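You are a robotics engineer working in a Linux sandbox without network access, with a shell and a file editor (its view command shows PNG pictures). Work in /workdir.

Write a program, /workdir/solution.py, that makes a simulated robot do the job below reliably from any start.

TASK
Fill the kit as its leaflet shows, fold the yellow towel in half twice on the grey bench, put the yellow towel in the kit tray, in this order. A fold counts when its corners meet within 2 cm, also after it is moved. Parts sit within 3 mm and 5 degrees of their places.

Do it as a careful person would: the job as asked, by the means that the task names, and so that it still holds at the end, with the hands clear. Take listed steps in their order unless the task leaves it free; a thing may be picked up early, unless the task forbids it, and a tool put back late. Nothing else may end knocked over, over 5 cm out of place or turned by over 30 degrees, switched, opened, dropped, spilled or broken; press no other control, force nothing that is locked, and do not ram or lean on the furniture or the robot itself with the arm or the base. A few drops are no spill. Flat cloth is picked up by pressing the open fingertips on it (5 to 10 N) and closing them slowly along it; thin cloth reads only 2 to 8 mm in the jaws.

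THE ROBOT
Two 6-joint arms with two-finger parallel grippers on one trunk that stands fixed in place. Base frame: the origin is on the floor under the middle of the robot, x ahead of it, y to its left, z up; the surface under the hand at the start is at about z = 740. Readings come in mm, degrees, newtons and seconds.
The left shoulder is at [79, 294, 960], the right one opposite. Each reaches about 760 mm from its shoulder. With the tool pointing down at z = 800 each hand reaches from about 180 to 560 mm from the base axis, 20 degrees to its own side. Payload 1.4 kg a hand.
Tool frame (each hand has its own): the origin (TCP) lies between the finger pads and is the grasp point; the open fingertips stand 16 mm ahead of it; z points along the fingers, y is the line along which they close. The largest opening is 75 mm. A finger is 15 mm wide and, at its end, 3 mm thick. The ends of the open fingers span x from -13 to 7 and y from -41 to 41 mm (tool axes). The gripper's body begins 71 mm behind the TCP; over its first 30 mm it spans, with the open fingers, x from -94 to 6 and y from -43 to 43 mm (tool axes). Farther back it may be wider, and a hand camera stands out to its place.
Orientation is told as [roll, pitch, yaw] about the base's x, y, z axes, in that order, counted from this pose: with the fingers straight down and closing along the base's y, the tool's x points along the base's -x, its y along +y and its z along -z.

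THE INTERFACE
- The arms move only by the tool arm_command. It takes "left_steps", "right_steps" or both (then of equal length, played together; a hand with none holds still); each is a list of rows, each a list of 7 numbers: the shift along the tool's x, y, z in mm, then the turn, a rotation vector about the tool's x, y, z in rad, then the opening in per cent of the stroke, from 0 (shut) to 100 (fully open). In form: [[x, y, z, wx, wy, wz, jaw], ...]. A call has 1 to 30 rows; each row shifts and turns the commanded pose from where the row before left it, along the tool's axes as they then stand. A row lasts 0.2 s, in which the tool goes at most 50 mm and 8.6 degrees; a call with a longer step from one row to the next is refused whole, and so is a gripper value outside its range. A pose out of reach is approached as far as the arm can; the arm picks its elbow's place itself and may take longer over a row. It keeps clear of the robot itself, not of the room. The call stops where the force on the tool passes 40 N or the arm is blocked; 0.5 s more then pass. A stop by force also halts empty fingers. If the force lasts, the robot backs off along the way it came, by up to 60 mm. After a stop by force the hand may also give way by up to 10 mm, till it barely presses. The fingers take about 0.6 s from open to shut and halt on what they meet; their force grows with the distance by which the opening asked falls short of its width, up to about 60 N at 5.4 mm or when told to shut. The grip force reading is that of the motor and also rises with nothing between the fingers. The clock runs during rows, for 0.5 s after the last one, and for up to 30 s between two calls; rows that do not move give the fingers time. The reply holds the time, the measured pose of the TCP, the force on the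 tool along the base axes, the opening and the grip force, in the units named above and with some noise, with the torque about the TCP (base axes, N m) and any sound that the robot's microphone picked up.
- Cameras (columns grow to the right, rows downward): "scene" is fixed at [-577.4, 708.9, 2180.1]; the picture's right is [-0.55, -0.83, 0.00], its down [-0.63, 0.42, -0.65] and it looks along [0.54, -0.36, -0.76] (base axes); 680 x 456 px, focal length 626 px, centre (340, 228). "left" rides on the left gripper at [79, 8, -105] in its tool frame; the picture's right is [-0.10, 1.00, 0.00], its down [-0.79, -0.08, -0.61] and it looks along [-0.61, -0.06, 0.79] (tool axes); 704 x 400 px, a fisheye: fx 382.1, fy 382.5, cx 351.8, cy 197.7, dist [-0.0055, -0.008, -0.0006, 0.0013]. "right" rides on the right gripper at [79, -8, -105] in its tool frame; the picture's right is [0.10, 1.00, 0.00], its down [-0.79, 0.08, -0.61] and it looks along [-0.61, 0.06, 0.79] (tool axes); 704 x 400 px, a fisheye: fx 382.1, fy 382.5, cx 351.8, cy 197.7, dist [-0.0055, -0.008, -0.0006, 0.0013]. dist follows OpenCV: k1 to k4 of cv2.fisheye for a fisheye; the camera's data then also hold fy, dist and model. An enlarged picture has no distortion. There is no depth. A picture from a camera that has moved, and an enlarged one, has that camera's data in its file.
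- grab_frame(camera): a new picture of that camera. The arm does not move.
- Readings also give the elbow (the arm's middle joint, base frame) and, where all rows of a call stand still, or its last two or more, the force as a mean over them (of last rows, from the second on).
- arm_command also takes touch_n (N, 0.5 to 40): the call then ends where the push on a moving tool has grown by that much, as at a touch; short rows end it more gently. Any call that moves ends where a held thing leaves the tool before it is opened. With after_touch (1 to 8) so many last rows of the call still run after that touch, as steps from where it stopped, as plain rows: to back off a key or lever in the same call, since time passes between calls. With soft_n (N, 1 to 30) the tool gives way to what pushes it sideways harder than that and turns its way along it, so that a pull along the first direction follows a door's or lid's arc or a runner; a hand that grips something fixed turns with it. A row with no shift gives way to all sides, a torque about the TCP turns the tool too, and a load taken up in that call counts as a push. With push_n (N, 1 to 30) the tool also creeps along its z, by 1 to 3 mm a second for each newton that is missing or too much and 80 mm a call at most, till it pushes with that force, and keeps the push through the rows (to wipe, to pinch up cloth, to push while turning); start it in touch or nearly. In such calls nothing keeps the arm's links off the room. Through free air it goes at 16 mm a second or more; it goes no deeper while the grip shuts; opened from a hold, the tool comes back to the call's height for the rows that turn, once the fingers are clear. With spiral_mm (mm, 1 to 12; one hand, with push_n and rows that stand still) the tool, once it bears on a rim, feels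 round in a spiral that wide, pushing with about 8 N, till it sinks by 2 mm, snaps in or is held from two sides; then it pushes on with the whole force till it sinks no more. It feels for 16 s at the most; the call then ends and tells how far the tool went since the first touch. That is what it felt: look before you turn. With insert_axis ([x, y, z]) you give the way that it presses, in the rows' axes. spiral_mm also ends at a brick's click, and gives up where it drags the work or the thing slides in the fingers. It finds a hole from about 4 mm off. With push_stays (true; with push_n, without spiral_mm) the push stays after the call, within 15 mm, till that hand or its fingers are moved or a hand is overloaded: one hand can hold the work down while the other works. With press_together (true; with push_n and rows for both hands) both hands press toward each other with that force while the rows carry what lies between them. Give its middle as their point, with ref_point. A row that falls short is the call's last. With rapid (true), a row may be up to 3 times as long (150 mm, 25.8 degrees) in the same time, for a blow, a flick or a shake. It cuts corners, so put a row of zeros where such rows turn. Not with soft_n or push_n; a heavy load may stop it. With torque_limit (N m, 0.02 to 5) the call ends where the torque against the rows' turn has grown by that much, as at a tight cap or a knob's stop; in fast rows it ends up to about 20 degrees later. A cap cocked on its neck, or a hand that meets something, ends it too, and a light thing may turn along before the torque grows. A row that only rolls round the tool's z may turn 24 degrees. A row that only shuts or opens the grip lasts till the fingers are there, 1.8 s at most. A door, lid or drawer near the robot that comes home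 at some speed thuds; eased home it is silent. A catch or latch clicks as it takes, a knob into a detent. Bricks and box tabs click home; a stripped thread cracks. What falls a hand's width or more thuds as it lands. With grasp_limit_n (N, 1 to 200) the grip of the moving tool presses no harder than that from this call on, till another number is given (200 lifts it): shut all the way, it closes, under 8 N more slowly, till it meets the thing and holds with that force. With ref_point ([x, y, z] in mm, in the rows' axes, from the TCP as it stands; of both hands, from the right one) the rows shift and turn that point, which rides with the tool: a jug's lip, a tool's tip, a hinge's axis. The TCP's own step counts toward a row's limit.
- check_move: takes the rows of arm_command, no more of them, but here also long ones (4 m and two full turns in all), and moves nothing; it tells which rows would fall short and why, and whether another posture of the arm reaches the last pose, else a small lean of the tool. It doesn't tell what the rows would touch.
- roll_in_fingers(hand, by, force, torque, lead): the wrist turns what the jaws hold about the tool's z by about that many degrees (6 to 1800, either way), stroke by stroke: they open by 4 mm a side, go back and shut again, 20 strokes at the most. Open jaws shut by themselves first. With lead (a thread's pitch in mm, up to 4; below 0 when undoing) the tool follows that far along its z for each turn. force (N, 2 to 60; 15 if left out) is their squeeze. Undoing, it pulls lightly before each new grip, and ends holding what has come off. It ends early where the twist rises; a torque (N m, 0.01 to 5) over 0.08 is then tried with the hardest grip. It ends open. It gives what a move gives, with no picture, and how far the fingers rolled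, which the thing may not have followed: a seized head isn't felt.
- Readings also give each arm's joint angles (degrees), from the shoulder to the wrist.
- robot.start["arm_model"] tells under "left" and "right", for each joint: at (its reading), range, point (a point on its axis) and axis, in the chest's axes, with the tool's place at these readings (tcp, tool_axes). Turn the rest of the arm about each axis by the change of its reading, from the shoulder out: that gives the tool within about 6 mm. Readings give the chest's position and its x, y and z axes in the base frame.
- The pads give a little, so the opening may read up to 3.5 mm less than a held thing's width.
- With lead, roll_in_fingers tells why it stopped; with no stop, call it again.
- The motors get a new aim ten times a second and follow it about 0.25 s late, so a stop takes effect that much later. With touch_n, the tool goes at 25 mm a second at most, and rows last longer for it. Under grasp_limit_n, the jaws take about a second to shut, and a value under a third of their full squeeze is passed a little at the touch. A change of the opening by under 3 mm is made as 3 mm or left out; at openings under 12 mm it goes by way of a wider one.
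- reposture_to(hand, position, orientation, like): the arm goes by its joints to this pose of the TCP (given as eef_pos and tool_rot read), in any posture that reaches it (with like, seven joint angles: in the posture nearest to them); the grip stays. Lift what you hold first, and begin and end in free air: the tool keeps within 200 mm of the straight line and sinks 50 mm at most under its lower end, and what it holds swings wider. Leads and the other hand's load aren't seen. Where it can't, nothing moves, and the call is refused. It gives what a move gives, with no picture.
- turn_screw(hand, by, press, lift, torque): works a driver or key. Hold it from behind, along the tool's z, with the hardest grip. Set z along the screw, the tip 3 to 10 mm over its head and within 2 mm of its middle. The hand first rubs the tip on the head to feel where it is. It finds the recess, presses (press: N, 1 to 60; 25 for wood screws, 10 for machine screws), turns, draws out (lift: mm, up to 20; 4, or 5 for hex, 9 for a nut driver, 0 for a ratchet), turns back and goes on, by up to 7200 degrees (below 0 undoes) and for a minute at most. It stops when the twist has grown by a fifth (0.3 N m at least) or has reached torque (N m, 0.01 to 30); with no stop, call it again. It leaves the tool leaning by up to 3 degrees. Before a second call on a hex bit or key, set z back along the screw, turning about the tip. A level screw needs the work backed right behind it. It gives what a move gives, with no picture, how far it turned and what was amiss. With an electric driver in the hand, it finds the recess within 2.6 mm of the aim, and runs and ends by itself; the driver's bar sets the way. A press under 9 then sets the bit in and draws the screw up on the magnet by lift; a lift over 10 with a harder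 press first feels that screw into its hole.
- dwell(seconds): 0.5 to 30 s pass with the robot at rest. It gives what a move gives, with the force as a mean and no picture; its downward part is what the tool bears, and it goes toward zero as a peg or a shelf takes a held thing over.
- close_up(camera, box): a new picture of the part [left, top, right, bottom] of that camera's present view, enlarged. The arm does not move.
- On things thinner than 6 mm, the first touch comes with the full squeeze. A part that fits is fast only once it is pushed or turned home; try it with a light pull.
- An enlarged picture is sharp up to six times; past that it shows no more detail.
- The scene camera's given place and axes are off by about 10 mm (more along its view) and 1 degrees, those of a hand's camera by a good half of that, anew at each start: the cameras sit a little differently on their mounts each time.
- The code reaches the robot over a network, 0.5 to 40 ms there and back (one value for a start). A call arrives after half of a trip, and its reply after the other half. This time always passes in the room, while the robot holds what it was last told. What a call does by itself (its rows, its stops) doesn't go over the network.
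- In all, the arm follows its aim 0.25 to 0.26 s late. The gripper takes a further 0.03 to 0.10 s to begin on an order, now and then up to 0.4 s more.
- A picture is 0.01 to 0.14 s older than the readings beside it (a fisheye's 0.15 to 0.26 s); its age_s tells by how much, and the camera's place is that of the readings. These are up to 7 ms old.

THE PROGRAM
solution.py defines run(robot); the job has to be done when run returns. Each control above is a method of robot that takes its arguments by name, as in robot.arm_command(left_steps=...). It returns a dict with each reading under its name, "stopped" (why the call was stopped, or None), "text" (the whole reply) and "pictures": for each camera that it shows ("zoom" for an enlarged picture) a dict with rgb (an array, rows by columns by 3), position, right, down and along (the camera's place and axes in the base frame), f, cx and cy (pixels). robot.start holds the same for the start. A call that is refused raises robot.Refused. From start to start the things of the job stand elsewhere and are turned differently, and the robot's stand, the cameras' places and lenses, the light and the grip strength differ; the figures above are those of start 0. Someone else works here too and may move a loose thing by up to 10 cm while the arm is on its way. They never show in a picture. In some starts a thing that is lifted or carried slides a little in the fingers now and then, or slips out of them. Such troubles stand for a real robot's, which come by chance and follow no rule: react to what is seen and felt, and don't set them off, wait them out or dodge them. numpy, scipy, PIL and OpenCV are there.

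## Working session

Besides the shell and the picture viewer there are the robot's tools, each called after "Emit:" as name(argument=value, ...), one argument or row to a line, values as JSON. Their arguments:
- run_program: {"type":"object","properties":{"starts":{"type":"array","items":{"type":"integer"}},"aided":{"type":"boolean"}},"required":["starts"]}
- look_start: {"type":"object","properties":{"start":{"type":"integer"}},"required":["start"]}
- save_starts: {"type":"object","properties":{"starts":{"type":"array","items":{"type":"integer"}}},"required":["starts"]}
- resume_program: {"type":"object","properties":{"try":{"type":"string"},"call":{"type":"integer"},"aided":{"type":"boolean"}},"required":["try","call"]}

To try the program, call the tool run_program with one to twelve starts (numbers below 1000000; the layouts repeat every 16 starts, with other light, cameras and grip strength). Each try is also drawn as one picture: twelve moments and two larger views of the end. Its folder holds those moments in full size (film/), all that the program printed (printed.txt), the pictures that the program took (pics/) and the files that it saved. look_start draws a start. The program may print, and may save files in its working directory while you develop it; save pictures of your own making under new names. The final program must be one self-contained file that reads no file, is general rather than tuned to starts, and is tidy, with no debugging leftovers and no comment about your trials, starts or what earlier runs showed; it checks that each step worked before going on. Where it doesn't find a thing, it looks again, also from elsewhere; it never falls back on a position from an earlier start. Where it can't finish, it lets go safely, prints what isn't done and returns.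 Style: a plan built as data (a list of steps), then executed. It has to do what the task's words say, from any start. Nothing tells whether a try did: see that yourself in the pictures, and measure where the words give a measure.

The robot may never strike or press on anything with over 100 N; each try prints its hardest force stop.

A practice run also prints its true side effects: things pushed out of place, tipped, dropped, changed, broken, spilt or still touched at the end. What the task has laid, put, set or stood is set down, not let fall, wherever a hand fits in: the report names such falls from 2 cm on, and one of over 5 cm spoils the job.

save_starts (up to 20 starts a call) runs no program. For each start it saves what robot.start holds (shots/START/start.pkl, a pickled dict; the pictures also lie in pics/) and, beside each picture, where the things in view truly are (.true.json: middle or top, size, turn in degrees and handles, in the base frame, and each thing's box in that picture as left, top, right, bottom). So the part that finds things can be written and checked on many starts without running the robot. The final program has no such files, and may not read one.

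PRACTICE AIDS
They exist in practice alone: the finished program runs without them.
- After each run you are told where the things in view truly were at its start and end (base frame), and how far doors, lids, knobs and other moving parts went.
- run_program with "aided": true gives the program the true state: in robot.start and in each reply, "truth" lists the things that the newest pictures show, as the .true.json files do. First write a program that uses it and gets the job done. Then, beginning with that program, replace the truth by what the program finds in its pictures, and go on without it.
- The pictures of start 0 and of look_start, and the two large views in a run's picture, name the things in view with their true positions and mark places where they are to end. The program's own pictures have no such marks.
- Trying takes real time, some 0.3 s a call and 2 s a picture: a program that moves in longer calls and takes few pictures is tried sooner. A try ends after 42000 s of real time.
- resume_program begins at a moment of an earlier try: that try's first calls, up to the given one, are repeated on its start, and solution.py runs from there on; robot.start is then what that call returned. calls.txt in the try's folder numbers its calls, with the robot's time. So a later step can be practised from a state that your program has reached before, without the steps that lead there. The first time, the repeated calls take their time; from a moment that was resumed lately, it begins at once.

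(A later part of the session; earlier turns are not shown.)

```bash
cd /workdir && cat src/i_fold.py src/j_plan.py; ls src dev; cat go.sh mk.sh lg.sh
```

```text
# ---------------------------------------------------------------- folding the towel

def folding_place(work, aside=0.0):
    """The middle of the stretch of bench that both hands reach best.

    With `aside` = 1, it lies as far left as suits the left hand at its far side and the right at its near side.
    """
    x, y = (work.left.shoulder + work.right.shoulder)[:2] / 2
    middle = max(BENCH[0, 0] + 40, x + 205) + TOWEL_SIDE / 2
    return np.array([middle, max(y + aside * 0.42 * (middle - x), 50)])


def slide_tray(work, goal):
    """Take the tray by its side wall and slide it to this pose."""
    arm, wall = work.right, np.array([-15, TRAY_WALL / 2 - TRAY_HALF[1], 11])
    work.park(work.left)
    for _ in range(4):
        refind_tray(work, arm)
        distance, angle = gap(work.tray, goal)
        if distance < 12 and angle < 5:
            return
        leans = np.arange(-20, 45, 4)
        grips = tip_pose(wall, hand_axes(0, leans))
        room = np.min([hand_room(work, arm, tray @ grips, 30) for tray in (work.tray, goal)], 0)
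        grip = grips[np.argmax(np.minimum(room, 1) - 0.01 * abs(leans))]
        arm.jaw = 30
        work.swing(arm, shifted(work.tray @ grip, 35 * UP))
        work.move({arm: [work.tray @ grip]}, step=10)
        work.set_jaws({arm: 0}, grasp_limit_n=40)
        if arm.width > TRAY_WALL / 3:
            work.move({arm: [goal @ grip]}, step=12, rest=1)
            work.settle({arm: goal @ grip}, 4)
            work.bear_down([arm], 0)
            work.tray = levelled(arm.tool @ inverse(grip))
        work.set_jaws({arm: 30})
        work.move({arm: [shifted(arm.tool, 50 * UP)]}, step=15)
    raise Failure("the tray would not slide")


def make_room(work):
    """Slide the tray to the right, out of the way of the towel."""
    y = np.clip(folding_place(work)[1] - 400, BENCH[0, 1] + TRAY_HALF[1] + 25, 0)
    slide_tray(work, pose([0, y, 0]))


def trail_out(work):
    """Lift the towel by one corner, or failing that anywhere, and trail it out across the bench."""
    shape = work.towel
    corners = sorted(shape.corners(), key=lambda corner: corner.doubt + work.random.uniform())
    spots = [(corner.tip + 16 * toward(corner.inward), corner.inward) for corner in corners]
    spots += [(0.7 * point + 0.3 * shape.points.mean(0), 90) for point in shape.points[::30]]
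    tools = next(filter(None, (plan_pinch(work, [place], [axis], [(axis - 90, axis + 90)], 40) for place, axis in spots)), None)
    if tools is None:
        raise Failure("the towel cannot be reached")
    log('trail', [(a.hand, t[:2, 3]) for a, t in tools.items()])
    pinch(work, tools, 50)
    hanger = Hanger(work, tools, 90)
    hanger.go([at_height(hanger.frame, 180)])
    hanger.lay(pose(raised(folding_place(work) + [-40, -110]), yawed(90)), 1.3 * TOWEL_SIDE)


def hang_out(work, tools):
    """Lift the towel by two spots of its rim, stretch it and lay it down toward the robot."""
    middle = folding_place(work, 0.4)
    pinch(work, tools, 50)
    hanger = Hanger(work, tools, 0)
    hanger.go([at_height(hanger.frame, 120), pose(raised(middle + [40, 0], TOWEL_SIDE + 30))])
    if hanger.loaded:
        hanger.tighten()
    end = pose(raised(middle + [15 - TOWEL_SIDE / 2, 0]))
    hanger.lay(end, TOWEL_SIDE - 25, work.leaflet_room(end[:3, 3]) / np.cos(np.radians(LEAFLET_LEAN)) - 15)


def edge_grips(work):
    """Pinches at the two corners of the outline that most likely span one of the towel's edges, or None."""
    shape, pairs = work.towel, []
    if shape.area < 0.36 * TOWEL_SIDE ** 2 and length(np.ptp(shape.points, axis=0)) < 400:
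        return None
    for first, second in itertools.permutations(shape.corners(), 2):
        span, along = length(second.tip - first.tip), unit(second.tip - first.tip)
        bulge = -((shape.points - first.tip) @ left_of(along)).min()
        doubt = (min(first.doubt, 3) + min(second.doubt, 3) + abs(span - TOWEL_SIDE + 8) / 22 + bulge / 30
                 - 0.3 * along[1] + work.random.uniform(0, 0.4))
        if span > 0.7 * TOWEL_SIDE and doubt < 8:
            places = np.array([first.tip + 24 * along, second.tip - 24 * along]) + 14 * left_of(along)
            pairs.append((doubt, places, heading(along) + 90))
    for doubt, places, axis in sorted(pairs, key=lambda pair: pair[0]):
        tools = plan_pinch(work, places, [axis, axis], [axis - 90, axis + 90], 30)
        log('pair', doubt, places.ravel(), tools is not None)
        if tools:
            return tools
    return None


def is_flat(shape):
    _, size, stray = shape.rectangle()
    return size.min() > 0.93 * TOWEL_SIDE and stray < 16 and all(corner.doubt < 1.5 for corner in shape.quadrangle())


def spread_towel(work):
    """Lift the towel and lay it out again till it lies flat, within reach of both hands."""
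    for _ in range(8):
        see_towel(work)
        if is_flat(work.towel):
            work.towel_size = work.towel.rectangle()[1][::-1]
            return
        tools = edge_grips(work)
        if tools:
            hang_out(work, tools)
        else:
            trail_out(work)
        mark(work)
    raise Failure("the towel does not lie flat yet")


def fold(work, hanger, end, size, depth):
    """Hang the towel up, trail its free end onto the y axis of the frame `end`, and lay the held end on it."""
    hang, half = size[0] - depth, size[1] / 2
    hanger.go([blend(hanger.frame, end @ pose([-70, 0, hang + 28]), share) for share in (0.33, 0.67, 1)], rest=5)
    say(work, 'hung')
    stations = (-62, hang + 11), (60, hang - 27), (100, hang - 52), (160, hang - 132), (depth + 64, 98)
    hanger.go([end @ pose([x, 0, z]) for x, z in stations], 20, 2)
    say(work, stations[-1])
    top = apply(hanger.frame, list(itertools.product((-22, 40), np.linspace(-half - 18, half + 18, 9), (-30, 28))))
    end = lying_end(work, end, size[1], top)
    hanger.put_down(end @ pose([4, 0, 0]), depth)
    log('rel', apply(inverse(end), C()).round().astype(int).tolist() if len(C()) else '')
    work.expect_towel(end, [-30, -half - 30], [200, half + 30])


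def fold_once(work):
    """Fold the towel's near edge onto its far edge."""
    size, depth = work.towel.rectangle()[1], 30
    end = pose(raised(folding_place(work) + [10, 0]), yawed(SLANT - 90)) @ pose([-size[0] / 4, 0, 0])
    fold(work, take_near_edge(work, 1, depth, 30, (90, 90), 0), end, size, depth)


def fold_again(work):
    """Fold the doubled towel's near end onto its far end."""
    size, depth = work.towel.rectangle()[1], 46
    end = pose([work.right.shoulder[0] + 435, folding_place(work)[1] + 20, 0], yawed(180 + SLANT))
    fold(work, take_near_edge(work, 2, depth, 0, (-90, 90), 180), end, size, depth)


def check_fold(work, parts):
    """See that the towel's outline is what is left of it when its sides are cut into so many parts."""
    see_towel(work, 2.0 * max(parts))
    _, size, stray = work.towel.rectangle()
    excess = size - work.towel_size / parts
    if excess.min() < -14 or excess.max() > 14 or stray > 12:
        raise Failure("the towel's corners do not meet")


def stow_towel(work):
    """Take the folded towel by its creased side and draw it over the tray's wall into the bay."""
    frame, size, _ = work.towel.rectangle()
    hanger = scoop(work, frame @ twist([0, -size[1] / 2, 0, 0, 0, 90]))
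    end = work.tray @ pose(BAY_MIDDLE + [0, 38 - size[1] / 2, 0], yawed(90))
    stations = (205, 70, 0), (120, 82, 10), (68, 90, 15), (30, 75, 20), (0, 16, 38)
    hanger.go([hanger.frame @ pose([-30, 0, 45])] + [end @ twist([x, 0, z, 0, tilt, 0]) for x, z, tilt in stations], 15, 1)
    say(work, 'in')
    work_jaws(work, hanger.hands, [14, 24, 34, 42, 42], end[:3, 0])
    hanger.go([end @ twist([-22, 0, 80, 0, 40, 0])], 10)
    work.expect_towel(work.tray, [-70, -120], [170, 180])


def check_tray(work):
    """See that the towel lies inside the tray's bay, still folded."""
    see_towel(work, TRAY_FLOOR + 5, convex=True)
    _, size, stray = work.towel.rectangle()
    if abs(apply(inverse(work.tray), raised(work.towel.points)) - BAY_MIDDLE).max() > TRAY_HALF[1]:
        raise Failure("the towel is not inside the bay")
    if abs(size - work.towel_size / 2).max() > 18 or stray > 18:
        raise Failure("the towel has come unfolded")


def fetch_tray(work):
    """Slide the tray back to where it was found."""
    if gap(work.tray, np.eye(4))[0] > 12:
        slide_tray(work, np.eye(4))


# ---------------------------------------------------------------- the plan

def let_go(work):
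    """Lower whatever the hands hold, release it and rise clear."""
    for arm in work.arms:
        arm.forget_command()
    laden = [arm for arm in work.arms if arm.jaw == 0 and has_cloth(arm)]
    if laden:
        lowered = {arm: [at_height(arm.tool, min(arm.tool[2, 3], GRIP_HEIGHT - PAD_AHEAD))] for arm in laden}
        work.move(lowered, step=10, touch_n=12)
        work.set_jaws({arm: arm.width + JAW_SPARE for arm in laden})
    low = [arm for arm in work.arms if arm.tool[2, 3] < 80]
    if low:
        work.move({arm: [drawn_back(arm.tool), at_height(work.outward(arm, drawn_back(arm.tool), 60 * (len(low) - 1)), 110)]
                   for arm in low}, step=12)


def clear_hands(work):
    for arm in work.arms:
        work.park(arm)


@dataclass(frozen=True)
class Step:
    """One step of the plan. When it fails, the work is taken up again `back` steps before it."""

    task: str
    action: Callable
    arguments: tuple = ()
    back: int = 0
    tries: int = 2


JOB = [
    Step("find the kit tray", find_tray),
    Step("calibrate the left arm", calibrate_arm, ("left",)),
    Step("calibrate the right arm", calibrate_arm, ("right",)),
    Step("find the leaflet", find_leaflet),
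    Step("read the leaflet", read_leaflet, back=1),
    Step("find the kit's parts", find_parts),
    Step("put the ink jars in their pockets", fill_pockets, ("jar",), back=1, tries=3),
    Step("put the stamps in their pockets", fill_pockets, ("stamp",), back=2, tries=3),
    Step("check the kit", check_kit, back=3, tries=3),
    Step("slide the tray aside", make_room),
    Step("spread the towel", spread_towel, tries=8),
    Step("fold the towel once", fold_once, back=1, tries=5),
    Step("check the first fold", check_fold, ((1, 2),), back=2, tries=6),
    Step("fold the towel again", fold_again, back=1, tries=5),
    Step("check the second fold", check_fold, ((2, 2),), back=4, tries=6),
    Step("put the towel in the tray", stow_towel, back=1, tries=6),
    Step("check the towel in the tray", check_tray, back=6, tries=4),
]
TIDYING = [
    Step("slide the tray back", fetch_tray),
    Step("take the hands clear", clear_hands),
]


def execute(work, plan):
    """Work through the plan; returns the steps that are left undone."""
    position, failures = 0, Counter()
    while position < len(plan):
        step = plan[position]
        try:
            step.action(work, *step.arguments)
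            position += 1
        except (Failure, work.robot.Refused) as trouble:
            print(f"Trouble in the step '{step.task}': {trouble}.")
            let_go(work)
            failures[step] += 1
            if failures[step] == step.tries:
                break
            position -= step.back
    return plan[position:]


def run(robot):
    work = Workplace(robot)
    undone = execute(work, JOB) + execute(work, TIDYING)
    print("Not done: " + "; ".join(step.task for step in undone) if undone else "The job is done.")
dev:
cal
cal.pkl
chk.pkl
cp
dbg.py
det.pkl
e1.py
e2.py
e3.py
e4.py
e5.py
e6.py
e7.py
e8.py
e9.py
ed.py
f1.py
f2.py
fe.py
fe2.py
fe3.py
fe4.py
h1.py
h2.py
k1.py
k2.py
k3.py
lib0.py
m1.py
m2.py
m3.py
m4.py
m5.py
m6.py
m7.py
m8.py
m9.py
m_left_0.png
m_left_12.png
m_left_4.png
m_left_8.png
m_right_0.png
m_right_12.png
m_right_4.png
m_right_8.png
m_scene_0.png
m_scene_12.png
m_scene_4.png
m_scene_8.png
mask_0_left.png
mask_0_right.png
mask_14_left.png
mask_14_right.png
mask_5_left.png
mask_5_right.png
mask_9_left.png
mask_9_right.png
mo.py
mont.py
p1.py
pair.pkl
par.txt
pf.py
pf2.py
pf3.py
pf4.py
pv.py
r1.py
sol.py
state12.pkl
t1.py
t10.py
t11.py
t12.py
t13.py
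t14.py
t15.py
t16.py
t17.py
t2.py
t3.py
t4.py
t5.py
t6.py
t7.py
t8.py
t9.py
v.png
v1.png
vf.py
vis0.py
vn.py
vs.py
vsc.py
vw.py
vz.py

src:
a_base.py
b_tray.py
c_cell.py
d_parts.py
e_leaflet.py
f_kit.py
g_towel.py
h_cloth.py
i_fold.py
j_plan.py
#!/bin/bash
cd /workdir; printf '@guarded\ndef run(robot):steps(robot,%s)\n' "$1" > dev/m4.py; ./mk.sh dev/m4.py
#!/bin/bash
cd /workdir; cat src/[a-y]_*.py dev/dbg.py "$@" > solution.py; python3 -m py_compile solution.py; cat src/[a-y]_*.py > dev/sol.py; cat >> dev/sol.py <<'F'

import pickle
np.set_printoptions(precision=1,suppress=True,linewidth=200)
VIEWS=[{}]
def log(*a):print(*a)
def views(run):
    L=pickle.load(open(f'/workdir/runs/{run}/views.pkl','rb'))
    for l in L:
        v=View.__new__(View);v.__dict__.update(l['view']);v.clear=v.clear.astype(np.float32);l['view']=v
    return L
def TT(truth):
    t=truth['kit tray'];return inverse(pose([*t['centre'][:2],740],yawed(t['yaw']+90)))
def _mk(c,d):o=c.__new__(c);o.__dict__.update(d);return o
def _work(d):
    w=_mk(Workplace,d);w.left,w.right=w.arms=[_mk(Arm,{**a,'lens':_mk(View,a['lens'])}) for a in d['arms']];w.orders=[_mk(Part,o) for o in d['orders']]
    w.parts={w.orders[i]:_mk(Part,p) for i,p in d['parts'].items()};w.filled={w.orders[i] for i in d['filled']};w.towel=d['towel'] and _mk(Shape,d['towel']);return w
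def cp(run,n):return _work(pickle.load(open(f'/workdir/runs/{run}/cp{n}.pkl','rb'))['w'])
def say(*a):pass
F
#!/bin/bash
cd /workdir; for r in $(ls runs | tail -${1:-1}); do [ ${1:-1} -gt 1 ] && echo "== $r"; grep -v -E " hold |seated|plan seats| take |refind|'jar'| down 1 |CP next [1-9] ${2:+|$2}" runs/$r/out.txt | sed 's/\.\([] ,]\)/\1/g; s/ ,/,/g' | cut -c1-${3:-190}; done
```

```bash
cd /workdir && cat dev/dbg.py; cat dev/m9.py; cat dev/ed.py dev/vs.py dev/vn.py
```

```text
import pickle, time
np.set_printoptions(precision=1,suppress=True,linewidth=200)
_T0=time.time()
def log(*a):
    import re
    t=' '.join(map(str,a));t=re.sub(r'np\.\w+|array|, dtype=\w+|[()]','',t);t=re.sub(r'(\.\d\d)\d+',r'\1',t);t=re.sub(r' +',' ',t).replace('[ ','[').replace(' ]',']')
    with open('out.txt','a') as f:print(f'{getattr(Rig,"n",0)}:',t,file=f)
_call=Rig.call;Rig.n=0;SETTLE=[];Rig.truth={};VIEWS=[]
def _dcall(self,control,**k):
    r=_call(self,control,**k);Rig.n+=1;self.last=r
    for t in r.get('truth') or []:
        if 'centre' in t:Rig.truth[t['name']]=t
    if r.get('stopped') and 'touch' not in str(r['stopped']):log('STOP',r['stopped'])
    if 'out of reach' in r.get('text',''):log('REACH',[l[:11]+l[56:190] for l in r['text'].split('\n') if 'out of reach' in l])
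    return r
Rig.call=_dcall
_look=Rig.look
def _dlook(self,arm,at=None):
    v=_look(self,arm,at);d=dict(v.__dict__);d['clear']=(v.clear>0);VIEWS.append(dict(view=d,n=Rig.n,hand=arm.hand,tool=arm.tool,width=arm.width,truth=dict(Rig.truth),T0=getattr(Rig,'T0',None),tag=getattr(self,'tag','')));return v
Rig.look=_dlook
def save_state(w,f='state.pkl'):
    pickle.dump(dict(arms=[(a.rough_stand,a.errors) for a in w.arms],truth=Rig.truth,extra={k:v for k,v in w.__dict__.items() if k in('tray','leaflet','bench')}),open(f,'wb'))
def save_views():pickle.dump(VIEWS,open('views.pkl','wb'))
def load_state(w,S):
    for a,(r,e) in zip(w.arms,S['arms']):a.rough_stand=r;a.set_errors(e);a.calibrated=True
    w.__dict__.update(S['extra']);Rig.truth.update(S['truth'])
def TT():
    t=Rig.truth['kit tray'];return inverse(pose([*t['centre'][:2],740],yawed(t['yaw']+90)))
import traceback
def guarded(f):
    def run(robot):
        try:f(robot)
        except Failure as e:log('FAILURE',e)
        except Exception:open('out.txt','a').write(traceback.format_exc()[-900:])
        finally:save_views();log('real time',round(time.time()-_T0))
    return run

import os,hashlib
def startup(robot):
    w=Workplace(robot);key=hashlib.md5(robot.start['pictures']['scene']['rgb'][::40,::40].tobytes()[:0]+repr((robot.start['pictures']['scene']['position'],robot.start['left_eef_pos'])).encode()).hexdigest()[:8];f=f'/workdir/dev/cal/{key}.pkl'
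    if os.path.exists(f):
        load_state(w,pickle.load(open(f,'rb')));w.set_jaws({a:0 for a in w.arms});w.park(w.left)
    else:
        find_tray(w)
        for h in HANDS:calibrate_arm(w,h)
        save_state(w,f)
    return w
def C():return apply(Rig.T0,Rig.truth['yellow towel']['own_corners']).round().astype(int) if 'yellow towel' in Rig.truth else np.zeros(0)
def CC():
    c=C()
    if not len(c):return ''
    if np.ptp(c[:,:2],axis=0).max()<60:
        c=c[np.argsort(c[:,2],kind='stable')];return f'{c[0].tolist()} {(c[1:]-c[0]).tolist()} SPREAD {length(c[:,None]-c).max():.0f}'.replace(', ',',')
    return str(c.tolist()).replace(', ',',')
def say(w,t,extra=None):log(t,*[(a.width,round(apply(a.tool,[0,0,16])[2])) for a in w.arms],CC() if extra is None else [e.round() for e in extra.values()])
def show(w):
    s=w.towel;f,size,stray=s.rectangle();q=s.quadrangle();p=np.array([c.apex for c in q])
    log('shape',round(s.area/320**2,2),f[:2,3].round(),round(heading(f[:3,0])),size.round(),round(stray),*([length(p-np.roll(p,-1,0)).round(),[f'{c.angle:.0f}/{c.bluntness:.0f}' for c in q]] if stray<30 else []),CC())
def mark(w):checkpoint(w,Rig.k,'mark')
def _key(r):return '/workdir/dev/cp/%.1f_%.0f_%.0f.pkl'%(r['clock'],*[np.round(sum(r[h+'_eef_pos'])/5) for h in HANDS])
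def checkpoint(w,k,name):
    r=w.call('dwell',seconds=.5);rb=w.robot;w.robot=None
    import io,sys
    S=dict(w=_plain(w),n=Rig.n,k=k,truth=Rig.truth,T0=getattr(Rig,'T0',None),pos=r['left_eef_pos']+r['right_eef_pos']);pickle.dump(S,open(_key(r),'wb'));pickle.dump(S,open(f'cp{Rig.n}.pkl','wb'));w.robot=rb;log('CP next',k,name,'t',r['clock'],round(time.time()-_T0))
def _plain(w):
    d=dict(w.__dict__);d.pop('last',0);d.pop('left');d.pop('right');d['arms']=[{**a.__dict__,'lens':a.lens.__dict__} for a in w.arms]
    d['orders']=[o.__dict__ for o in w.orders];d['parts']={w.orders.index(o):p.__dict__ for o,p in w.parts.items()};d['filled']=[w.orders.index(o) for o in w.filled];d['towel']=w.towel and w.towel.__dict__;return d
def _mk(c,d):o=c.__new__(c);o.__dict__.update(d);return o
def _work(d):
    w=_mk(Workplace,d);w.left,w.right=w.arms=[_mk(Arm,{**a,'lens':_mk(View,a['lens'])}) for a in d['arms']];w.orders=[_mk(Part,o) for o in d['orders']]
    w.parts={w.orders[i]:_mk(Part,p) for i,p in d['parts'].items()};w.filled={w.orders[i] for i in d['filled']};w.towel=d['towel'] and _mk(Shape,d['towel']);return w
def restore(robot):
    import glob
    r=robot.start
    if r['clock']==0:
        Rig.truth.update({t['name']:t for t in r.get('truth') or [] if 'centre' in t})
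        w=startup(robot)
        if Rig.truth:Rig.T0=TT()
        return w,0
    L=[pickle.load(open(f,'rb')) for f in glob.glob('/workdir/dev/cp/*.pkl') if abs(float(f.split('/')[-1].split('_')[0])-r['clock'])<.35]
    S=min(L,key=lambda S:length(np.subtract(S['pos'],r['left_eef_pos']+r['right_eef_pos'])));w=_work(S['w']);w.robot=robot;Rig.n=S['n'];Rig.truth.update(S['truth']);Rig.T0=S['T0'];return w,S['k']
def steps(robot,first=None,last=99,fails=99):
    w,k=restore(robot);k=max(k,3) if first is None else first;L=JOB+TIDYING;F=Counter()
    w.__dict__.setdefault('towel_area',raised(grid([-170,170],[150,550],30)).reshape(-1,3));w.__dict__.setdefault('towel_size',np.array([320,335]))
    while k<min(len(L),last):
        s=L[k];Rig.k=k
        try:s.action(w,*s.arguments);k+=1
        except (Failure,robot.Refused) as e:
            log('FAIL',s.task,e);let_go(w);F[s]+=1;k-=s.back
            if F[s]==s.tries or sum(F.values())>=fails:last=0
        checkpoint(w,k,s.action.__name__)
    return w
def snap(w,a,r=55):
    w.tag='end';w.look(a,apply(a.tool,np.array(list(itertools.product((-r,r),(-r,r),(16,))))+[15,0,0]))
def smooth(w,corner,axis,back=62,tilt=-2,F=4,op=72):
    p=corner+back*toward(axis);t=plan_pinch(w,[p],[axis],[(axis-90,axis+90)],0,tilt)
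    if t is None:return log('no')
    (a,T),=t.items();w.park(w.other(a));a.jaw=0;w.reach(a,shifted(T,50*UP),70)
    w.move({a:[shifted(T,10*UP),shifted(T,2*UP)]},step=10);w.bear_down([a],F);say(w,'on')
    work_jaws(w,[a],[*np.arange(8,op+1,8),op],raised(toward(axis)));say(w,'open');snap(w,a)
    w.move({a:[shifted(a.tool,40*UP)]},step=10,rest=2);say(w,'off');snap(w,a,75)
class F:
    def __init__(s,n):
        import glob;s.p=glob.glob(f'/workdir/src/{n}_*.py')[0] if len(n)==1 else '/workdir/'+n;s.t=open(s.p).read()
    def sub(s,a,b,new):
        i=s.t.index(a);j=s.t.index(b,i+1) if b else len(s.t);s.t=s.t[:i]+new+s.t[j:];return s.w()
    def rep(s,a,b):
        assert a in s.t,a;s.t=s.t.replace(a,b);return s.w()
    def w(s):open(s.p,'w').write(s.t);return s
from sol import *
from mo import montage
import sys,os,re
R=sorted(os.listdir('../runs'));a=sys.argv[1];ims=[];lab=[]
for r in (R[-int(a):] if a.isdigit() else [x for x in R if re.search(a,x)]):
  G=[]
  for v in views(r):
    if v['tag']!='towel':continue
    G.append(v)
    if 'shape' not in v:continue
    P=v['shape'];c=(P.max(0)+P.min(0))/2;h=max(np.ptp(P,axis=0).max()/2+25,110);k=2*h/400
    cells=raised(c+h-k*np.stack(np.mgrid[:400,:400],-1));im=np.zeros((400,400,3),np.uint8)
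    for g in G[::-1]:
      col,seen=g['view'].colours(cells);im[seen]=col[seen][:,::-1]
    px=lambda p:tuple(((c+h-p[:2])/k)[::-1].round().astype(int).tolist())
    for p in P[::2]:cv2.circle(im,px(p),0,(255,0,0),-1)
    if 'yellow towel' in v['truth']:
      T=v['T0']
      for i,p in enumerate(apply(T,v['truth']['yellow towel']['own_corners'])):cv2.circle(im,px(p),4,(255,0,255),1);cv2.putText(im,str(i),px(p),0,.5,(0,0,0),1)
    ims.append(im);lab.append(f"{r[:3]} {v['n']} x{len(G)} {c.round()}");G=[]
s=eval('slice(%s)'%sys.argv[4]) if len(sys.argv)>4 else slice(None)
montage(ims[s],min(len(ims[s]),int(sys.argv[2])),'v.png',float(sys.argv[3]),lab[s])
from sol import *
from mo import montage
import sys,os,re
r=sorted(os.listdir('../runs'))[-1]
S=[v for v in views(r) if v['tag'] in(sys.argv[3:] or ('snap','end'))]
montage([cv2.resize(v['view'].rgb[:,:,::-1],(560,400)) for v in S],min(len(S),int(sys.argv[1])),'v1.png',float(sys.argv[2]),[f"{v['n']} {v['hand']}" for v in S])
```

```bash
cd /workdir && cat src/c_cell.py; sed -n 1,40p src/b_tray.py
```

```text
# ---------------------------------------------------------------- the workplace

BENCH = np.array([[-200.0, -440.0], [420.0, 800.0]])
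LEAFLET_LEAN, LEAFLET_HEIGHT = 30.0, 275.0


class Workplace(Rig):
    """The robot together with what it knows of the bench."""

    def __init__(self, robot):
        super().__init__(robot)
        self.tray = np.eye(4)
        self.leaflet = None
        self.orders = []
        self.parts = {}
        self.filled = set()
        self.towel = None
        self.towel_size = None
        self.towel_area = raised(grid([-170, 170], [150, 550], 30)).reshape(-1, 3)
        self.random = np.random.default_rng(0)

    @property
    def taken(self):
        return [order.place for order in self.filled]

    def expect_towel(self, frame, low, high):
        self.towel_area = apply(frame, raised(grid(low, high, 30))).reshape(-1, 3)

    def leaflet_room(self, points):
        """Distance of points from the leaflet; till it is found, from all the space behind the tray."""
        if self.leaflet is None:
            return TRAY_HALF[0] + 0.25 * points[..., 2] - points[..., 0]
        foot, half_width = self.leaflet
        x, y, z = np.moveaxis(apply(inverse(foot), points), -1, 0)
        lean = np.radians(LEAFLET_LEAN)
        return outside(z * np.sin(lean) - x * np.cos(lean), abs(y) - half_width, z - LEAFLET_HEIGHT)

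    def tray_room(self, points):
        x, y, z = np.moveaxis(apply(inverse(self.tray), points), -1, 0)
        beyond = outside(abs(x) - TRAY_HALF[0], abs(y) - TRAY_HALF[1])
        walls = np.minimum(abs(beyond + TRAY_WALL / 2), abs(x - FOAM_END - TRAY_WALL / 2)) - TRAY_WALL / 2
        return np.min([outside(beyond, z - TRAY_FLOOR), outside(beyond, x - FOAM_END, z - FOAM_TOP),
                       outside(np.maximum(beyond, walls), z - TRAY_RIM)], 0)

    def drawn_in(self, arm, bearing, z=200.0):
        return pose(raised(arm.shoulder[:2] + 300 * toward(bearing), z), hand_axes(bearing))

    def route(self, arm, goal, floor):
        """A way to the pose through free air above `floor`, with the hand drawn in if need be."""
        first, last = (at_height(tool, max(tool[2, 3], floor)) for tool in (arm.tool, goal))
        bearings = [arm.bearing(tool[:3, 3]) for tool in (first, last)]
        near, far = (self.drawn_in(arm, bearing, floor + 20) for bearing in bearings)
        high = [self.drawn_in(arm, bearing) for bearing in bearings]
        routes, other = [], self.other(arm)
        for detour in ([], [near], [far], high[:1], high[1:], high):
            path = arm.joint_path([first, *detour, last])
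            path[:, 2, 3] = np.maximum(path[:, 2, 3], floor)
            room = np.min([self.leaflet_room(apply_each(path, arm.outline(arm.width))).min(1) - 45,
                           arm.body_room(path) - 5, arms_apart((arm, path), (other, other.tool[None]))[:, 0] - 25], 0)
            routes.append((np.maximum(-room, 0).max() + 4 * len(routes), [first, *path, goal]))
        return min(routes, key=lambda route: route[0])[1]

    def swing(self, arm, goal, floor=110.0):
        """Go to a pose through free air; returns whether the hand got there."""
        for extra in (0, 0, 50):
            self.move({arm: self.route(arm, goal, floor + extra)}, rest=2)
            if gap(arm.tool, goal)[0] < 14:
                return True
            log('RESYNC', gap(arm.tool, goal))
            arm.forget_command()
        return False

    def reach(self, arm, goal, floor=110.0):
        if not self.swing(arm, goal, floor):
            raise Failure(f"the {arm.hand} hand did not get where it was sent")

    def outward(self, arm, tool, distance):
        """The pose shifted to the arm's own side."""
        return shifted(tool, distance * unit(arm.shoulder - self.other(arm).shoulder))

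    def parking(self, arm):
        return self.drawn_in(arm, heading(arm.stand[:3, 0]) + (65 if arm is self.left else -65), 220)

    def is_parked(self, arm):
        return gap(arm.tool, self.parking(arm))[0] < 40

    def park(self, arm):
        """Fold the arm away to its own side."""
        if not self.is_parked(arm):
            self.reach(arm, self.parking(arm))

    def lookouts(self, arm, count=30000):
        """A random choice of tool poses in free air from which the camera can look round."""
        bearing = np.radians(self.random.uniform(-110, 110, count))
        reach, z = self.random.uniform(170, 620, count), self.random.uniform(110, 400, count)
        places = np.c_[arm.pivot[:2] + reach[:, None] * toward(np.degrees(bearing)), BENCH_HEIGHT + z]
        wrists = self.random.uniform([-65, -45, -110], [20, 45, 110], (count, 3))
        axes = turn(bearing[:, None] * UP) @ Rotation.from_euler("YXZ", wrists, degrees=True).as_matrix()
        tools = arm.stand @ pose(places, axes @ FINGERS_DOWN)
        tools = tools[arm.slack(tools) > 5]
        points = apply_each(tools, arm.outline(arm.width))
        free = (points[..., 2] > 90) & (self.leaflet_room(points) > 45)
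        return tools[free.all(1) & (arm.body_room(tools) > 35)]

    @staticmethod
    def in_sight(arm, tools, points, border=12):
        """For each tool pose, which of the points its camera would have in plain view."""
        lens = arm.lens
        lens.frame, lens.clear = arm.mount, np.ones_like(lens.clear)
        for hull in gripper_hulls(arm.width):
            lens.hide(hull, border + 8)
        pixels = lens.pixels(apply_each(inverse(tools @ arm.mount), points))
        inside = ((pixels > border) & (pixels < lens.size - border)).all(-1)
        columns, rows = np.moveaxis(np.clip(pixels, 0, lens.size - 1).astype(int), -1, 0)
        return inside & (lens.clear[rows, columns] > 0)

    def face(self, arm, points, border=20, within=400, normal=UP, steepness=0.7):
        """Take the camera to where it sees most of the points well; returns which it sees."""
        tools = self.lookouts(arm)
        sight = (tools @ arm.mount)[:, None, :3, 3] - points
        squareness = unit(sight) @ normal
        seen = self.in_sight(arm, tools, points, border) & (length(sight) < within) & (squareness > steepness)
        effort = length(arm.angles_for(tools) - arm.angles_for(arm.tool))
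        best = np.argmax((seen * (1 + squareness)).mean(1) - 0.02 * effort)
        if seen[best].any():
            self.swing(arm, tools[best])
        return seen[best]

    def survey(self, arm, points, most, **wishes):
        """Pictures that between them show the points."""
        for _ in range(most):
            seen = self.face(arm, points, **wishes)
            if seen.any():
                yield self.look(arm)
            if seen.all() or not seen.any():
                return
            points = points[~seen]


def find_tray(work):
    """Look round for the tray, and found the bench frame on it."""
    work.set_jaws({arm: 0 for arm in work.arms})
    work.park(work.left)
    arm = work.right
    for reach, bearing in itertools.product((260, 350), (30, -10, 55, -45)):
        place = raised(arm.shoulder[:2] + reach * toward(bearing), 230)
        work.move({arm: arm.joint_path([arm.tool, pose(place, hand_axes(bearing - 25))])}, rest=2)
        view = work.look(arm)
        tray = search_tray(view)
        if tray is not None:
            arm.calibrate([(view.read_frame, inverse(tray) @ view.frame)])
            work.left.rough_stand = arm.rough_stand
            work.left.set_errors(work.left.errors)
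            return
    raise Failure("the kit tray is nowhere to be seen")


def foam_marks(work):
    return apply(work.tray, raised(grid([-160, -108], [-52, 108], 27), FOAM_TOP)).reshape(-1, 3)


def calibrate_arm(work, hand, wanted=10):
    """Learn the arm's errors by looking at the tray from many postures."""
    arm, other = work.arms if hand == "left" else work.arms[::-1]
    work.park(other)
    marks = foam_marks(work)
    sightings, visited = [], [arm.angles_for(arm.tool)]
    for _ in range(3 * wanted):
        tools = work.lookouts(arm)
        sight = (tools @ arm.mount)[:, :3, 3] - marks.mean(0)
        tools = tools[(length(sight) < 400) & (unit(sight)[:, 2] > 0.7)]
        tools = tools[np.argsort(-work.in_sight(arm, tools, marks, 20).mean(1), kind="stable")[:60]]
        angles = arm.angles_for(tools)
        novelty = length((angles[:, None] - visited) * [2, 1, 1, 1, 1.5, 0.7]).min(1)
        visited.append(angles[np.argmax(novelty)])
        work.swing(arm, tools[np.argmax(novelty)])
        view = work.look(arm)
        tray = track_tray(view, work.tray, (14, 9, 6, 4, 3, 2, 2)) if sightings else None
        tray = search_tray(view) if tray is None else tray
        if tray is None:
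            log('cal lost')
            continue
        sightings.append((view.read_frame, work.tray @ inverse(tray) @ view.frame))
        misfit = arm.calibrate(sightings)
        if misfit.max() > 4:
            log('cal pop', hand, len(sightings), misfit.round(1))
            sightings.pop(int(np.argmax(misfit)))
            arm.calibrate(sightings)
        if len(sightings) == wanted:
            log('cal', hand, misfit.round(1))
            arm.calibrated = True
            return
    raise Failure(f"the {hand} arm could not be calibrated on the tray")


def refind_tray(work, arm):
    """Look where the tray stands now."""
    for shift in ([0, 0, 0], [0, -90, 0], [0, 90, 0], [90, 0, 0]):
        work.face(arm, foam_marks(work) + shift, border=50, within=450)
        view = work.look(arm)
        tray = track_tray(view, work.tray, (12, 8, 5, 3, 2, 2), work.taken)
        tray = search_tray(view, work.taken) if tray is None else tray
        if tray is not None:
            log('refind', tray[:3, 3], heading(tray[:3, 0]))
            work.tray = levelled(tray)
            return
    raise Failure("the kit tray was lost from sight")


# ---------------------------------------------------------------- the tray

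TRAY_HALF = np.array([166.0, 114.0])
TRAY_RIM, TRAY_FLOOR, TRAY_WALL = 26.0, 5.0, 6.0
FOAM_TOP, FOAM_END = 17.0, -58.0
FOAM_MIDDLE, FOAM_HALF = np.array([-109.0, 0.0, FOAM_TOP]), np.array([51.0, 108.0])
BAY_MIDDLE = np.array([54.0, 0.0, TRAY_FLOOR])
PART_HEIGHT = 40.0
HALF_WIDTH = {"jar": 17.0, "stamp": 14.0}
POCKET_PLAY = 1.0
POCKETS = ([("jar", np.array([-85.0, y])) for y in (64, 0, -64)]
           + [("stamp", np.array([-136.0, y])) for y in (78, 26, -26, -78)])


def section(kind, count=20):
    """Points round a jar's or a stamp's section of half width 1, with their outward normals."""
    if kind == "jar":
        points = toward(np.arange(count) * 360 / count)
        return points, points
    normals = np.repeat(toward(np.arange(4) * 90), count // 4, 0)
    return normals + np.tile(np.linspace(-0.75, 0.75, count // 4), 4)[:, None] * left_of(normals), normals


def straight_edge(first, last, z, bright_side):
    count = int(length(np.subtract(last, first)) / 6)
    return np.c_[raised(np.linspace(first, last, count), z), np.tile(raised(bright_side), (count, 1))]


def tray_edges(eye, taken):
    """The tray's edges that `eye` sees past the parts in the pockets `taken`.

    Each row holds a point and the direction of the edge's brighter side.
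    """
    (x, y), (inner_x, inner_y) = TRAY_HALF, TRAY_HALF - TRAY_WALL
    lines = [([-inner_x, 4 - inner_y], [-inner_x, inner_y - 4], [-1, 0]),
             ([FOAM_END, 4 - inner_y], [FOAM_END, inner_y - 4], [1, 0])]
    if inner_x - eye[0] > eye[2] / 4:
        lines.append(([inner_x, 6 - inner_y], [inner_x, inner_y - 6], [1, 0]))
```

```bash
cd /workdir && ls src_ridge && sed -n '/^def fold_once/,/^def check_fold/p' src_ridge/i_fold.py; for r in 078_start7 079_start7 080_start7; do echo == $r; grep -v -E "pinned|REACH" runs/$r/out.txt | cut -c1-170 | tail -22; done
```

```text
a_base.py
b_tray.py
c_cell.py
d_parts.py
e_leaflet.py
f_kit.py
g_towel.py
h_cloth.py
i_fold.py
j_plan.py
def fold_once(work):
    """Lift the towel by its middle line, so that its halves hang together, and lay it down doubled."""
    tools, half = middle_grips(work), work.towel_size[1] / 2
    log('fold', [(a.hand, t[:2, 3], round(heading(-t[:3, 0])), round(np.degrees(np.arccos(-t[2, 2])))) for a, t in tools.items()])
    pinch(work, tools, 56)
    hanger = Hanger(work, tools, 180)
    hanger.widen(6)
    end = pose(raised(folding_place(work, 0.5) + [-10, 0]), yawed(SLANT + 90)) @ pose([20 - half / 2, 0, 0])
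    first, last = (at_height(frame, half + 15) for frame in (hanger.frame, end @ pose([half, 0, 0])))
    hanger.go([blend(first, last, share) for share in np.linspace(0, 1, 5)], 18)
    hanger.lay(end, half - 16)


def fold_again(work):
    """Lift the doubled towel by one end, trail its other end onto the bench, and lay the first on it."""
    size, depth = work.towel.rectangle()[1], 46
    hanger, hang = take_near_end(work, depth), size[0] - depth
    end = pose([work.right.shoulder[0] + 435, folding_place(work)[1], 0], yawed(180))
    hanger.go([hanger.frame @ pose([-60, 0, 150]), end @ pose([-70, 0, hang + 28])], rest=5)
    say(work, 'hung')
    stations = (-62, hang + 11), (60, hang - 27), (100, hang - 52), (160, hang - 132), (110, 98)
    hanger.go([end @ pose([x, 0, z]) for x, z in stations], 20, 2)
    say(work, stations[-1])
    top = apply(hanger.frame, list(itertools.product((-22, 40), np.linspace(-100, 100, 7), (-30, 28))))
    end = lying_end(work, end, size[1], top)
    hanger.put_down(end @ pose([4, -3, 0]), depth)
    work.expect_towel(end, [-30, -110], [200, 110])


def check_fold(work, parts):
== 078_start7
486: rel [[-14, 154, 1], [6, -161, 1], [5, -164, 5], [-7, 145, 19]]
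487: CP next 12 fold_once t 1174.1 192
490: shape 0.51 [7. 69.] 35 [317. 164.] 3 [319. 166. 313. 163.] ['88/4', '91/1', '85/2', '97/-2'] [[92,230,1],[-166,47,1],[-169,46,5],[88,219,19]]
491: CP next 13 check_fold t 1188.0 204
491: edge ['left', -59, 36, 'right', 123, 12]
498: shut 3.6, 6 3.4, 2 [[74,224,1],[-125,56,1],[-121,51,39],[65,210,21]]
500: hung 3.6, 294 3.1, 292 [76,116,3] [[19,16,29],[1,3,283],[-14,-5,319]] SPREAD 319
501: 110, 98 3.6, 96 3.1, 94 [[38,129,1],[-105,119,89],[-104,111,127],[25,135,22]]
503: lying end [-33. -14.4 1.4] 7477 0.65 0.05 [37.7 146.6 0.]
504: down 3.6, 22 3.1, 20 [[47,127,1],[-14,131,16],[-1,124,51],[35,139,13]]
505: open 50.0, 19 49.8, 15 [46,128,1] [[-10,12,9],[-52,1,26],[-4,-5,34]] SPREAD 58
507: left 50.0, 117 49.8, 113 [46,128,1] [[7,5,0],[-10,14,1],[-47,5,22]] SPREAD 58
507: rel [[-8, -63, 1], [39, -70, 23], [-15, -68, 1], [2, -78, 2]]
508: CP next 14 fold_again t 1237.0 372
511: shape 0.26 [-36. 60.] -1 [156. 170.] 8 [149. 163. 157. 170.] ['93/2', '90/6', '101/-2', '94/4'] [46,128,1] [[7,5,0],[-10,14,1],[-47,5,22]] SPREAD 58
512: CP next 15 check_fold t 1249.3 382
518: push [2.3 36.4 0.]
519: scooped 0.0, 4 2.9, 10 [46,128,1] [[7,6,0],[-10,14,0],[-46,5,23]] SPREAD 58
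520: behind 258 0
520: FAIL put the towel in the tray the fingers did not catch all layers
524: CP next 14 stow_towel t 1278.6 481
524: real time 481
== 079_start7
489: shape 0.5 [-2. 74.] 27 [315. 164.] 2 [318. 167. 315. 162.] ['89/3', '89/3', '84/3', '91/2'] [[103,221,1],[-178,75,1],[-177,78,16],[100,212,16]]
490: CP next 13 check_fold t 1187.6 204
490: edge ['left', -65, 36, 'right', 116, 12]
497: shut 3.1, 5 3.4, 1 [[96,217,1],[-140,77,14],[-144,84,42],[93,208,18]]
499: hung 3.1, 292 3.1, 291 [[98,123,9],[72,116,298],[60,122,324],[121,115,21]]
500: 110, 98 2.9, 97 3.1, 92 [[38,133,3],[-103,114,104],[-104,121,132],[37,118,24]]
502: lying end [-35.5 -5.4 -1.5] 7831 0.64 0.03 [44.2 137.4 0.]
503: down 24 20 [[0,-78,1],[40,-63,30],[33,-70,57],[0,-71,17]]
504: open 15 7 [[-1,-74,1],[35,-58,11],[2,-72,24],[-2,-70,10]]
505: level 12 8 [[-8,-82,1],[33,-69,7],[1,-77,33],[-10,-79,9]]
506: wiped 17 13 [[-44,-84,1],[-7,-80,6],[-41,-84,21],[-46,-82,6]]
507: off 57 57 [[-56,-82,1],[-25,-76,7],[-59,-84,5],[-57,-80,3]]
508: rel [[-52, -82, 1], [-21, -76, 7], [-55, -84, 5], [-53, -80, 3]]
509: CP next 14 fold_again t 1238.6 394
512: shape 0.26 [19. 54.] 2 [158. 169.] 5 [153. 161. 158. 172.] ['82/4', '92/2', '104/-1', '93/4'] [96,136,1] [[1,-2,2],[3,2,4],[-31,-5,6]] SPREAD 35
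513: CP next 15 check_fold t 1250.8 406
520: push [3.3 31.1 -0.1]
521: scooped 0.0, 3 3.1, 10 [96,136,1] [[2,-2,2],[3,1,3],[-23,-7,7]] SPREAD 27
522: behind 244 0
522: FAIL put the towel in the tray the fingers did not catch all layers
526: CP next 14 stow_towel t 1281.3 507
526: real time 507
== 080_start7
475: hung 1.9, 324 2.1, 322 [[72,255,27],[-186,79,19],[-175,80,334],[31,267,341]]
476: 94, 98 1.9, 94 2.1, 93 [[94,212,1],[-162,37,1],[-92,-36,117],[121,128,113]]
478: lying end [-10.7 8.2 -2.9] 4943 0.26 0.11 [-169.6 48. 0.]
479: down 17 17 [[-2,155,1],[10,-157,1],[23,-131,39],[24,137,38]]
480: open 15 14 [[-2,155,1],[8,-156,1],[10,-151,24],[12,146,26]]
483: rel [[2, 155, 1], [12, -156, 1], [14, -151, 24], [16, 146, 26]]
484: CP next 12 fold_once t 1166.3 154
487: shape 0.5 [8. 59.] 34 [314. 164.] 6 [319. 165. 311. 159.] ['89/4', '87/4', '90/4', '94/4'] [[95,212,1],[-163,38,1],[-157,39,24],[95,195,26]]
488: CP next 13 check_fold t 1180.5 166
488: edge ['left', -59, 33, 'right', 123, 15]
495: shut 3.4, 4 4.2, 2 [[81,210,1],[-133,46,2],[-128,41,41],[80,194,24]]
498: hung 3.4, 294 4.0, 290 [41,190,14] [[25,-18,10],[-17,-22,275],[-12,-28,314]] SPREAD 315
499: 110, 98 3.4, 98 4.0, 93 [[-26,169,1],[-125,65,93],[-119,59,132],[-7,140,23]]
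501: lying end [-37.9 -19. 1.5] 7485 0.67 0.04 [-22.1 173.5 0.]
503: down 24 19 [[-1,-84,1],[46,-70,19],[28,-63,52],[-1,-53,18]]
505: open 20 15 [[-3,-85,1],[33,-73,29],[-1,-79,8],[-5,-55,3]]
508: rel [[1, -85, 1], [38, -73, 29], [3, -79, 3], [-1, -55, 5]]
509: CP next 14 fold_again t 1232.2 333
513: shape 0.27 [-35. 60.] 37 [156. 183.] 16 [149. 175. 155. 171.] ['95/3', '83/3', '114/-3', '90/4'] [-25,175,1] [[3,-6,2],[20,-23,4],[-22,-31,28]] SPREAD 49
513: FAIL check the second fold the towel's corners do not meet
514: CP next 10 check_fold t 1249.5 348
514: real time 348
```

```bash
cd /workdir && for r in $(ls runs | sed -n '50,78p'); do if grep -q -E "^[0-9]+: fold " runs/$r/out.txt; then echo == $r; grep -v -E "pinned|REACH" runs/$r/out.txt | grep -A4 -E "^[0-9]+: fold " | cut -c1-150 | grep -v -E "CP|^--" | tail -8; fi; done; python3 -c "import mujoco" 2>&1 | tail -1
```

```text
== 052_start12
235: pressed 56.3, 1 56.3, 3 [[0.6, -0.3, 1.], [0.8, 0.2, 1.5]]
238: shut 2.0, 3 2.0, 9 [[156, 250, 1], [-151, 250, 15], [-155, -46, 1], [156, -38, 17]]
240: hung 2.0, 175 2.0, 180 [[184, 265, 35], [-115, 248, 21], [-123, 221, 20], [181, 224, 29]]
248: fold [320. 170.5] [[30.9 50.1 0.]
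 [28.6 156.6 0.]] ['right', -89, 30, 'left', -89, 12]
253: pressed 56.1, 4 55.9, 4 [[-2. , -1. , -2.3], [-0.9, -1. , 2.1]]
255: STOP stopped in row 5 left hand: the held thing left the tool; the commanded pose is now the measured one
256: shut 2.0, 6 3.6, 8 [[170, 173, 3], [-101, 181, 15], [-123, 171, 1], [177, 169, 1]]
```

```bash
cd /workdir && ls runs | tr '\n' ' '; echo; grep -l -E "^[0-9]+: fold " runs/*/out.txt | tr '\n' ' '; for r in 051 052 053 054 055 056 072 073; do for d in runs/${r}_*; do echo == $d; grep -v -E "pinned|REACH|pressed|CP|real" $d/out.txt | cut -c1-150 | tail -9; done; done
```

```text
002_start1 003_start15 004_start0 004_start14 004_start5 004_start9 005_start12 006_start12 007_start12 008_start12 009_start12 010_start12 011_start12 012_start12 013_start12 014_start12 015_start12 016_start12 017_start12 018_start12 019_start12 019_start2 019_start7 019_start9 020_start18 021_start12 022_start12 023_start12 024_start12 025_start12 026_start12 027_start12 028_start12 029_start12 030_start12 031_start12 032_start1 033_start12 034_start0 034_start13 034_start5 034_start7 035_start12 035_start7 036_start12 037_start13 037_start14 037_start7 038_start13 038_start14 038_start7 039_start14 040_start14 041_start14 042_start14 043_start14 044_start12 045_start7 046_start7 047_start7 048_start7 049_start12 049_start14 050_start12 051_start12 052_start12 053_start12 054_start12 055_start12 056_start12 057_start12 058_start12 059_start12 060_start12 061_start12 062_start12 063_start12 064_start12 065_start12 066_start12 067_start12 068_start12 069_start12 070_start7 071_start7 072_start7 073_start7 074_start7 075_start7 076_start7 077_start7 078_start7 079_start7 080_start7 081_start7 
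runs/052_start12/out.txt runs/071_start7/out.txt runs/072_start7/out.txt == runs/051_start12
== runs/052_start12
258: hung 2.0, 172 3.4, 172 [[144, 292, 31], [111, 298, 30], [106, 246, 1], [153, 141, 1]]
262: laid 22.1, 114 22.4, 115 [[78, 307, 1], [40, 291, 1], [108, 247, 1], [138, 161, 1]]
265: shape 0.32 [175.6 194.5] 31.05 [[-63., 146.], 106, [75., 94.], 101, [137., 161.], 95, [108., 248.], 132, [78., 304.], 110, [-71., 308.], 87]
270: refind [4.5 -292.6 2.6] -0.61
279: refind [2.1 -1.3 1.5] 0.18
288: shut 2.2, 6 3.1, 7 [[78, 310, 1], [39, 293, 1], [110, 252, 1], [140, 166, 1]]
290: hung 2.2, 174 3.1, 171 [[165, 98, 41], [127, 91, 34], [105, 14, 6], [134, -34, 6]]
294: laid 22.3, 119 21.9, 122 [[135, 85, 6], [61, 85, 6], [103, 34, 9], [135, -37, 6]]
298: end 22.3, 373 21.9, 209 [[135, 85, 6], [61, 85, 6], [103, 34, 9], [135, -37, 6]]
== runs/053_start12
 [-136 201 1]
 [153 218 1]]
345: T [30, 172] 90 op 56 F 7 un 20 n 6 lean 0 [3. 2.6] -> 18.5 2.4 2.4
356: T [-70, 172] 90 op 56 F 14 un 0 n 10 lean 0 [2.3 1.8] -> 4.2 4.2 4.2
367: T [120, 160] 90 op 75 F 10 un 12 n 10 lean 9 [2.5 1.8] -> 11.1 3.7 3.7
371: [[153 226 5]
 [-113 212 10]
 [-148 204 5]
 [141 238 1]]
== runs/054_start12
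 [2.6, -0.2]]]
256: tips [[[179.2, 1.6],
 [167.6, 2.]], [[42.5, 1.1],
 [29.9, 0.5]]]
259: STOP stopped in row 7 left hand: the held thing left the tool; the commanded pose is now the measured one
260: shut 1.7, 15 2.0, 4 [[182, 184, 5], [-126, 185, 14], [-133, 179, 1], [182, 183, 1]]
264: hung 1.7, 194 2.0, 182 [[191, 275, 70], [94, 315, 58], [78, 153, 1], [136, 140, 20]]
268: laid 21.8, 124 21.9, 118 [[78, 281, 1], [33, 302, 1], [63, 143, 1], [94, 114, 10]]
271: shape 0.33 [160. 223.2] 36.24 [[-83., 138.], 121, [43., 60.], 100, [96., 111.], 116, [76., 279.], 101, [24., 302.], 150, [-82., 289.], 102]
== runs/055_start12
255: shut 22.1, 200 2.0, 1 [[175, 173, 4], [-118, 171, 15], [-132, 168, 1], [181, 175, 1]]
256: RESYNC 57.11, 6.50
257: RESYNC 56.20, 6.40
258: RESYNC 99.89, 0.84
260: 0, 8 22.1, 154 2.0, 2 [[175, 173, 4], [-118, 171, 15], [-132, 168, 1], [181, 175, 1]]
262: 0, 30 22.1, 154 2.0, 2 [[175, 173, 4], [-118, 171, 15], [-132, 168, 1], [181, 175, 1]]
264: -25, 30 22.1, 154 2.0, 5 [[165, 152, 5], [-120, 155, 15], [-134, 152, 1], [172, 153, 1]]
266: -50, 30 22.1, 154 2.0, 7 [[160, 133, 5], [-119, 132, 15], [-135, 129, 1], [170, 134, 1]]
268: -80, 50 22.1, 154 2.0, 25 [[146, 111, 5], [-106, 109, 16], [-124, 108, 1], [158, 113, 1]]
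== runs/056_start12
254: 0.5 45 1.5 12 6.5 5.6 [[152, 220, 1], [-103, 221, 10], [-112, 211, 1], [161, 212, 1]]
263: 0.2 45 1.5 8 3.2 3.2 [[174, 223, 2], [-105, 222, 54], [-109, 225, 44], [177, 211, 1]]
272: 0.8 52 1.5 12 3.9 3.7 [[165, 217, 48], [-103, 262, 1], [-117, 246, 1], [174, 208, 37]]
281: 0.35 62 1 12 4.9 4.9 [[182, 237, 3], [-65, 255, 20], [-82, 257, 25], [179, 225, 1]]
290: 0.65 45 3 16 3.6 3.4 [[172, 266, 28], [-90, 297, 1], [-107, 284, 1], [168, 261, 16]]
299: 0.5 52 1.5 8 9.9 9.5 [[178, 294, 1], [-80, 320, 1], [-97, 308, 1], [182, 280, 1]]
302: [[192, 292, 3], [-93, 321, 1], [-103, 306, 1], [191, 280, 1]]
== runs/072_start7
616: laid 21.8, 107 22.3, 108 [[-53,224,5],[-103,-78,21],[21,-83,1],[-4,217,1]]
622: shape 0.6 [-73. 75.] -2 [198. 310.] 18 [207. 317. 166. 306.] ['89/4', '91/2', '113/1', '94/0'] [[-53,224,5],[-103,-78,21],[21,-83,1],[-4,217,1]]
622: pair 1.43 [-151.3 205.2 -170.6 -50.4] True
629: STOP stopped in row 8 right hand: the held thing left the tool; the commanded pose is now the measured one
630: shut 2.9, 3 3.8, 1 [[-65,225,6],[-118,-75,21],[11,-85,1],[-10,216,1]]
632: taut 276.83 259.45
633: hung 2.9, 310 2.5, 310 [[216,226,238],[235,-73,265],[201,-57,114],[183,199,166]]
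637: laid 21.8, 107 21.6, 109 [[-63,228,4],[-92,-77,21],[53,-60,1],[-12,229,1]]
638: FAIL spread the towel the towel does not lie flat yet
== runs/073_start7
472: up [2.3, 2.7] [[-5,-169,62],[-21,136,35],[14,166,44],[25,-140,36]]
475: 0 [2.3, 2.7] [[-6,-170,63],[-13,137,35],[16,166,44],[23,-142,38]]
477: 1 [2.3, 2.7] [[-6,-170,63],[-13,138,35],[15,166,44],[27,-141,38]]
478: turned [2.3, 2.7] [[-6,-168,67],[-10,141,39],[7,166,44],[21,-143,36]]
480: 0 [2.3, 2.7] [[-5,-167,67],[-17,140,39],[0,167,43],[23,-142,36]]
482: 1 [2.3, 2.7] [[-5,-167,67],[-17,140,39],[0,167,43],[22,-141,36]]
483: hung 2.7, 169 2.3, 170 [[74,277,58],[-189,117,36],[-219,116,40],[38,289,27]]
487: laid 21.8, 109 22.5, 105 [[132,201,1],[-165,95,1],[-188,68,6],[79,227,22]]
487: laid [22.5, 21.8] [[94,-177,-15],[149,133,-25],[139,167,-18],[146,-144,-3]]
```

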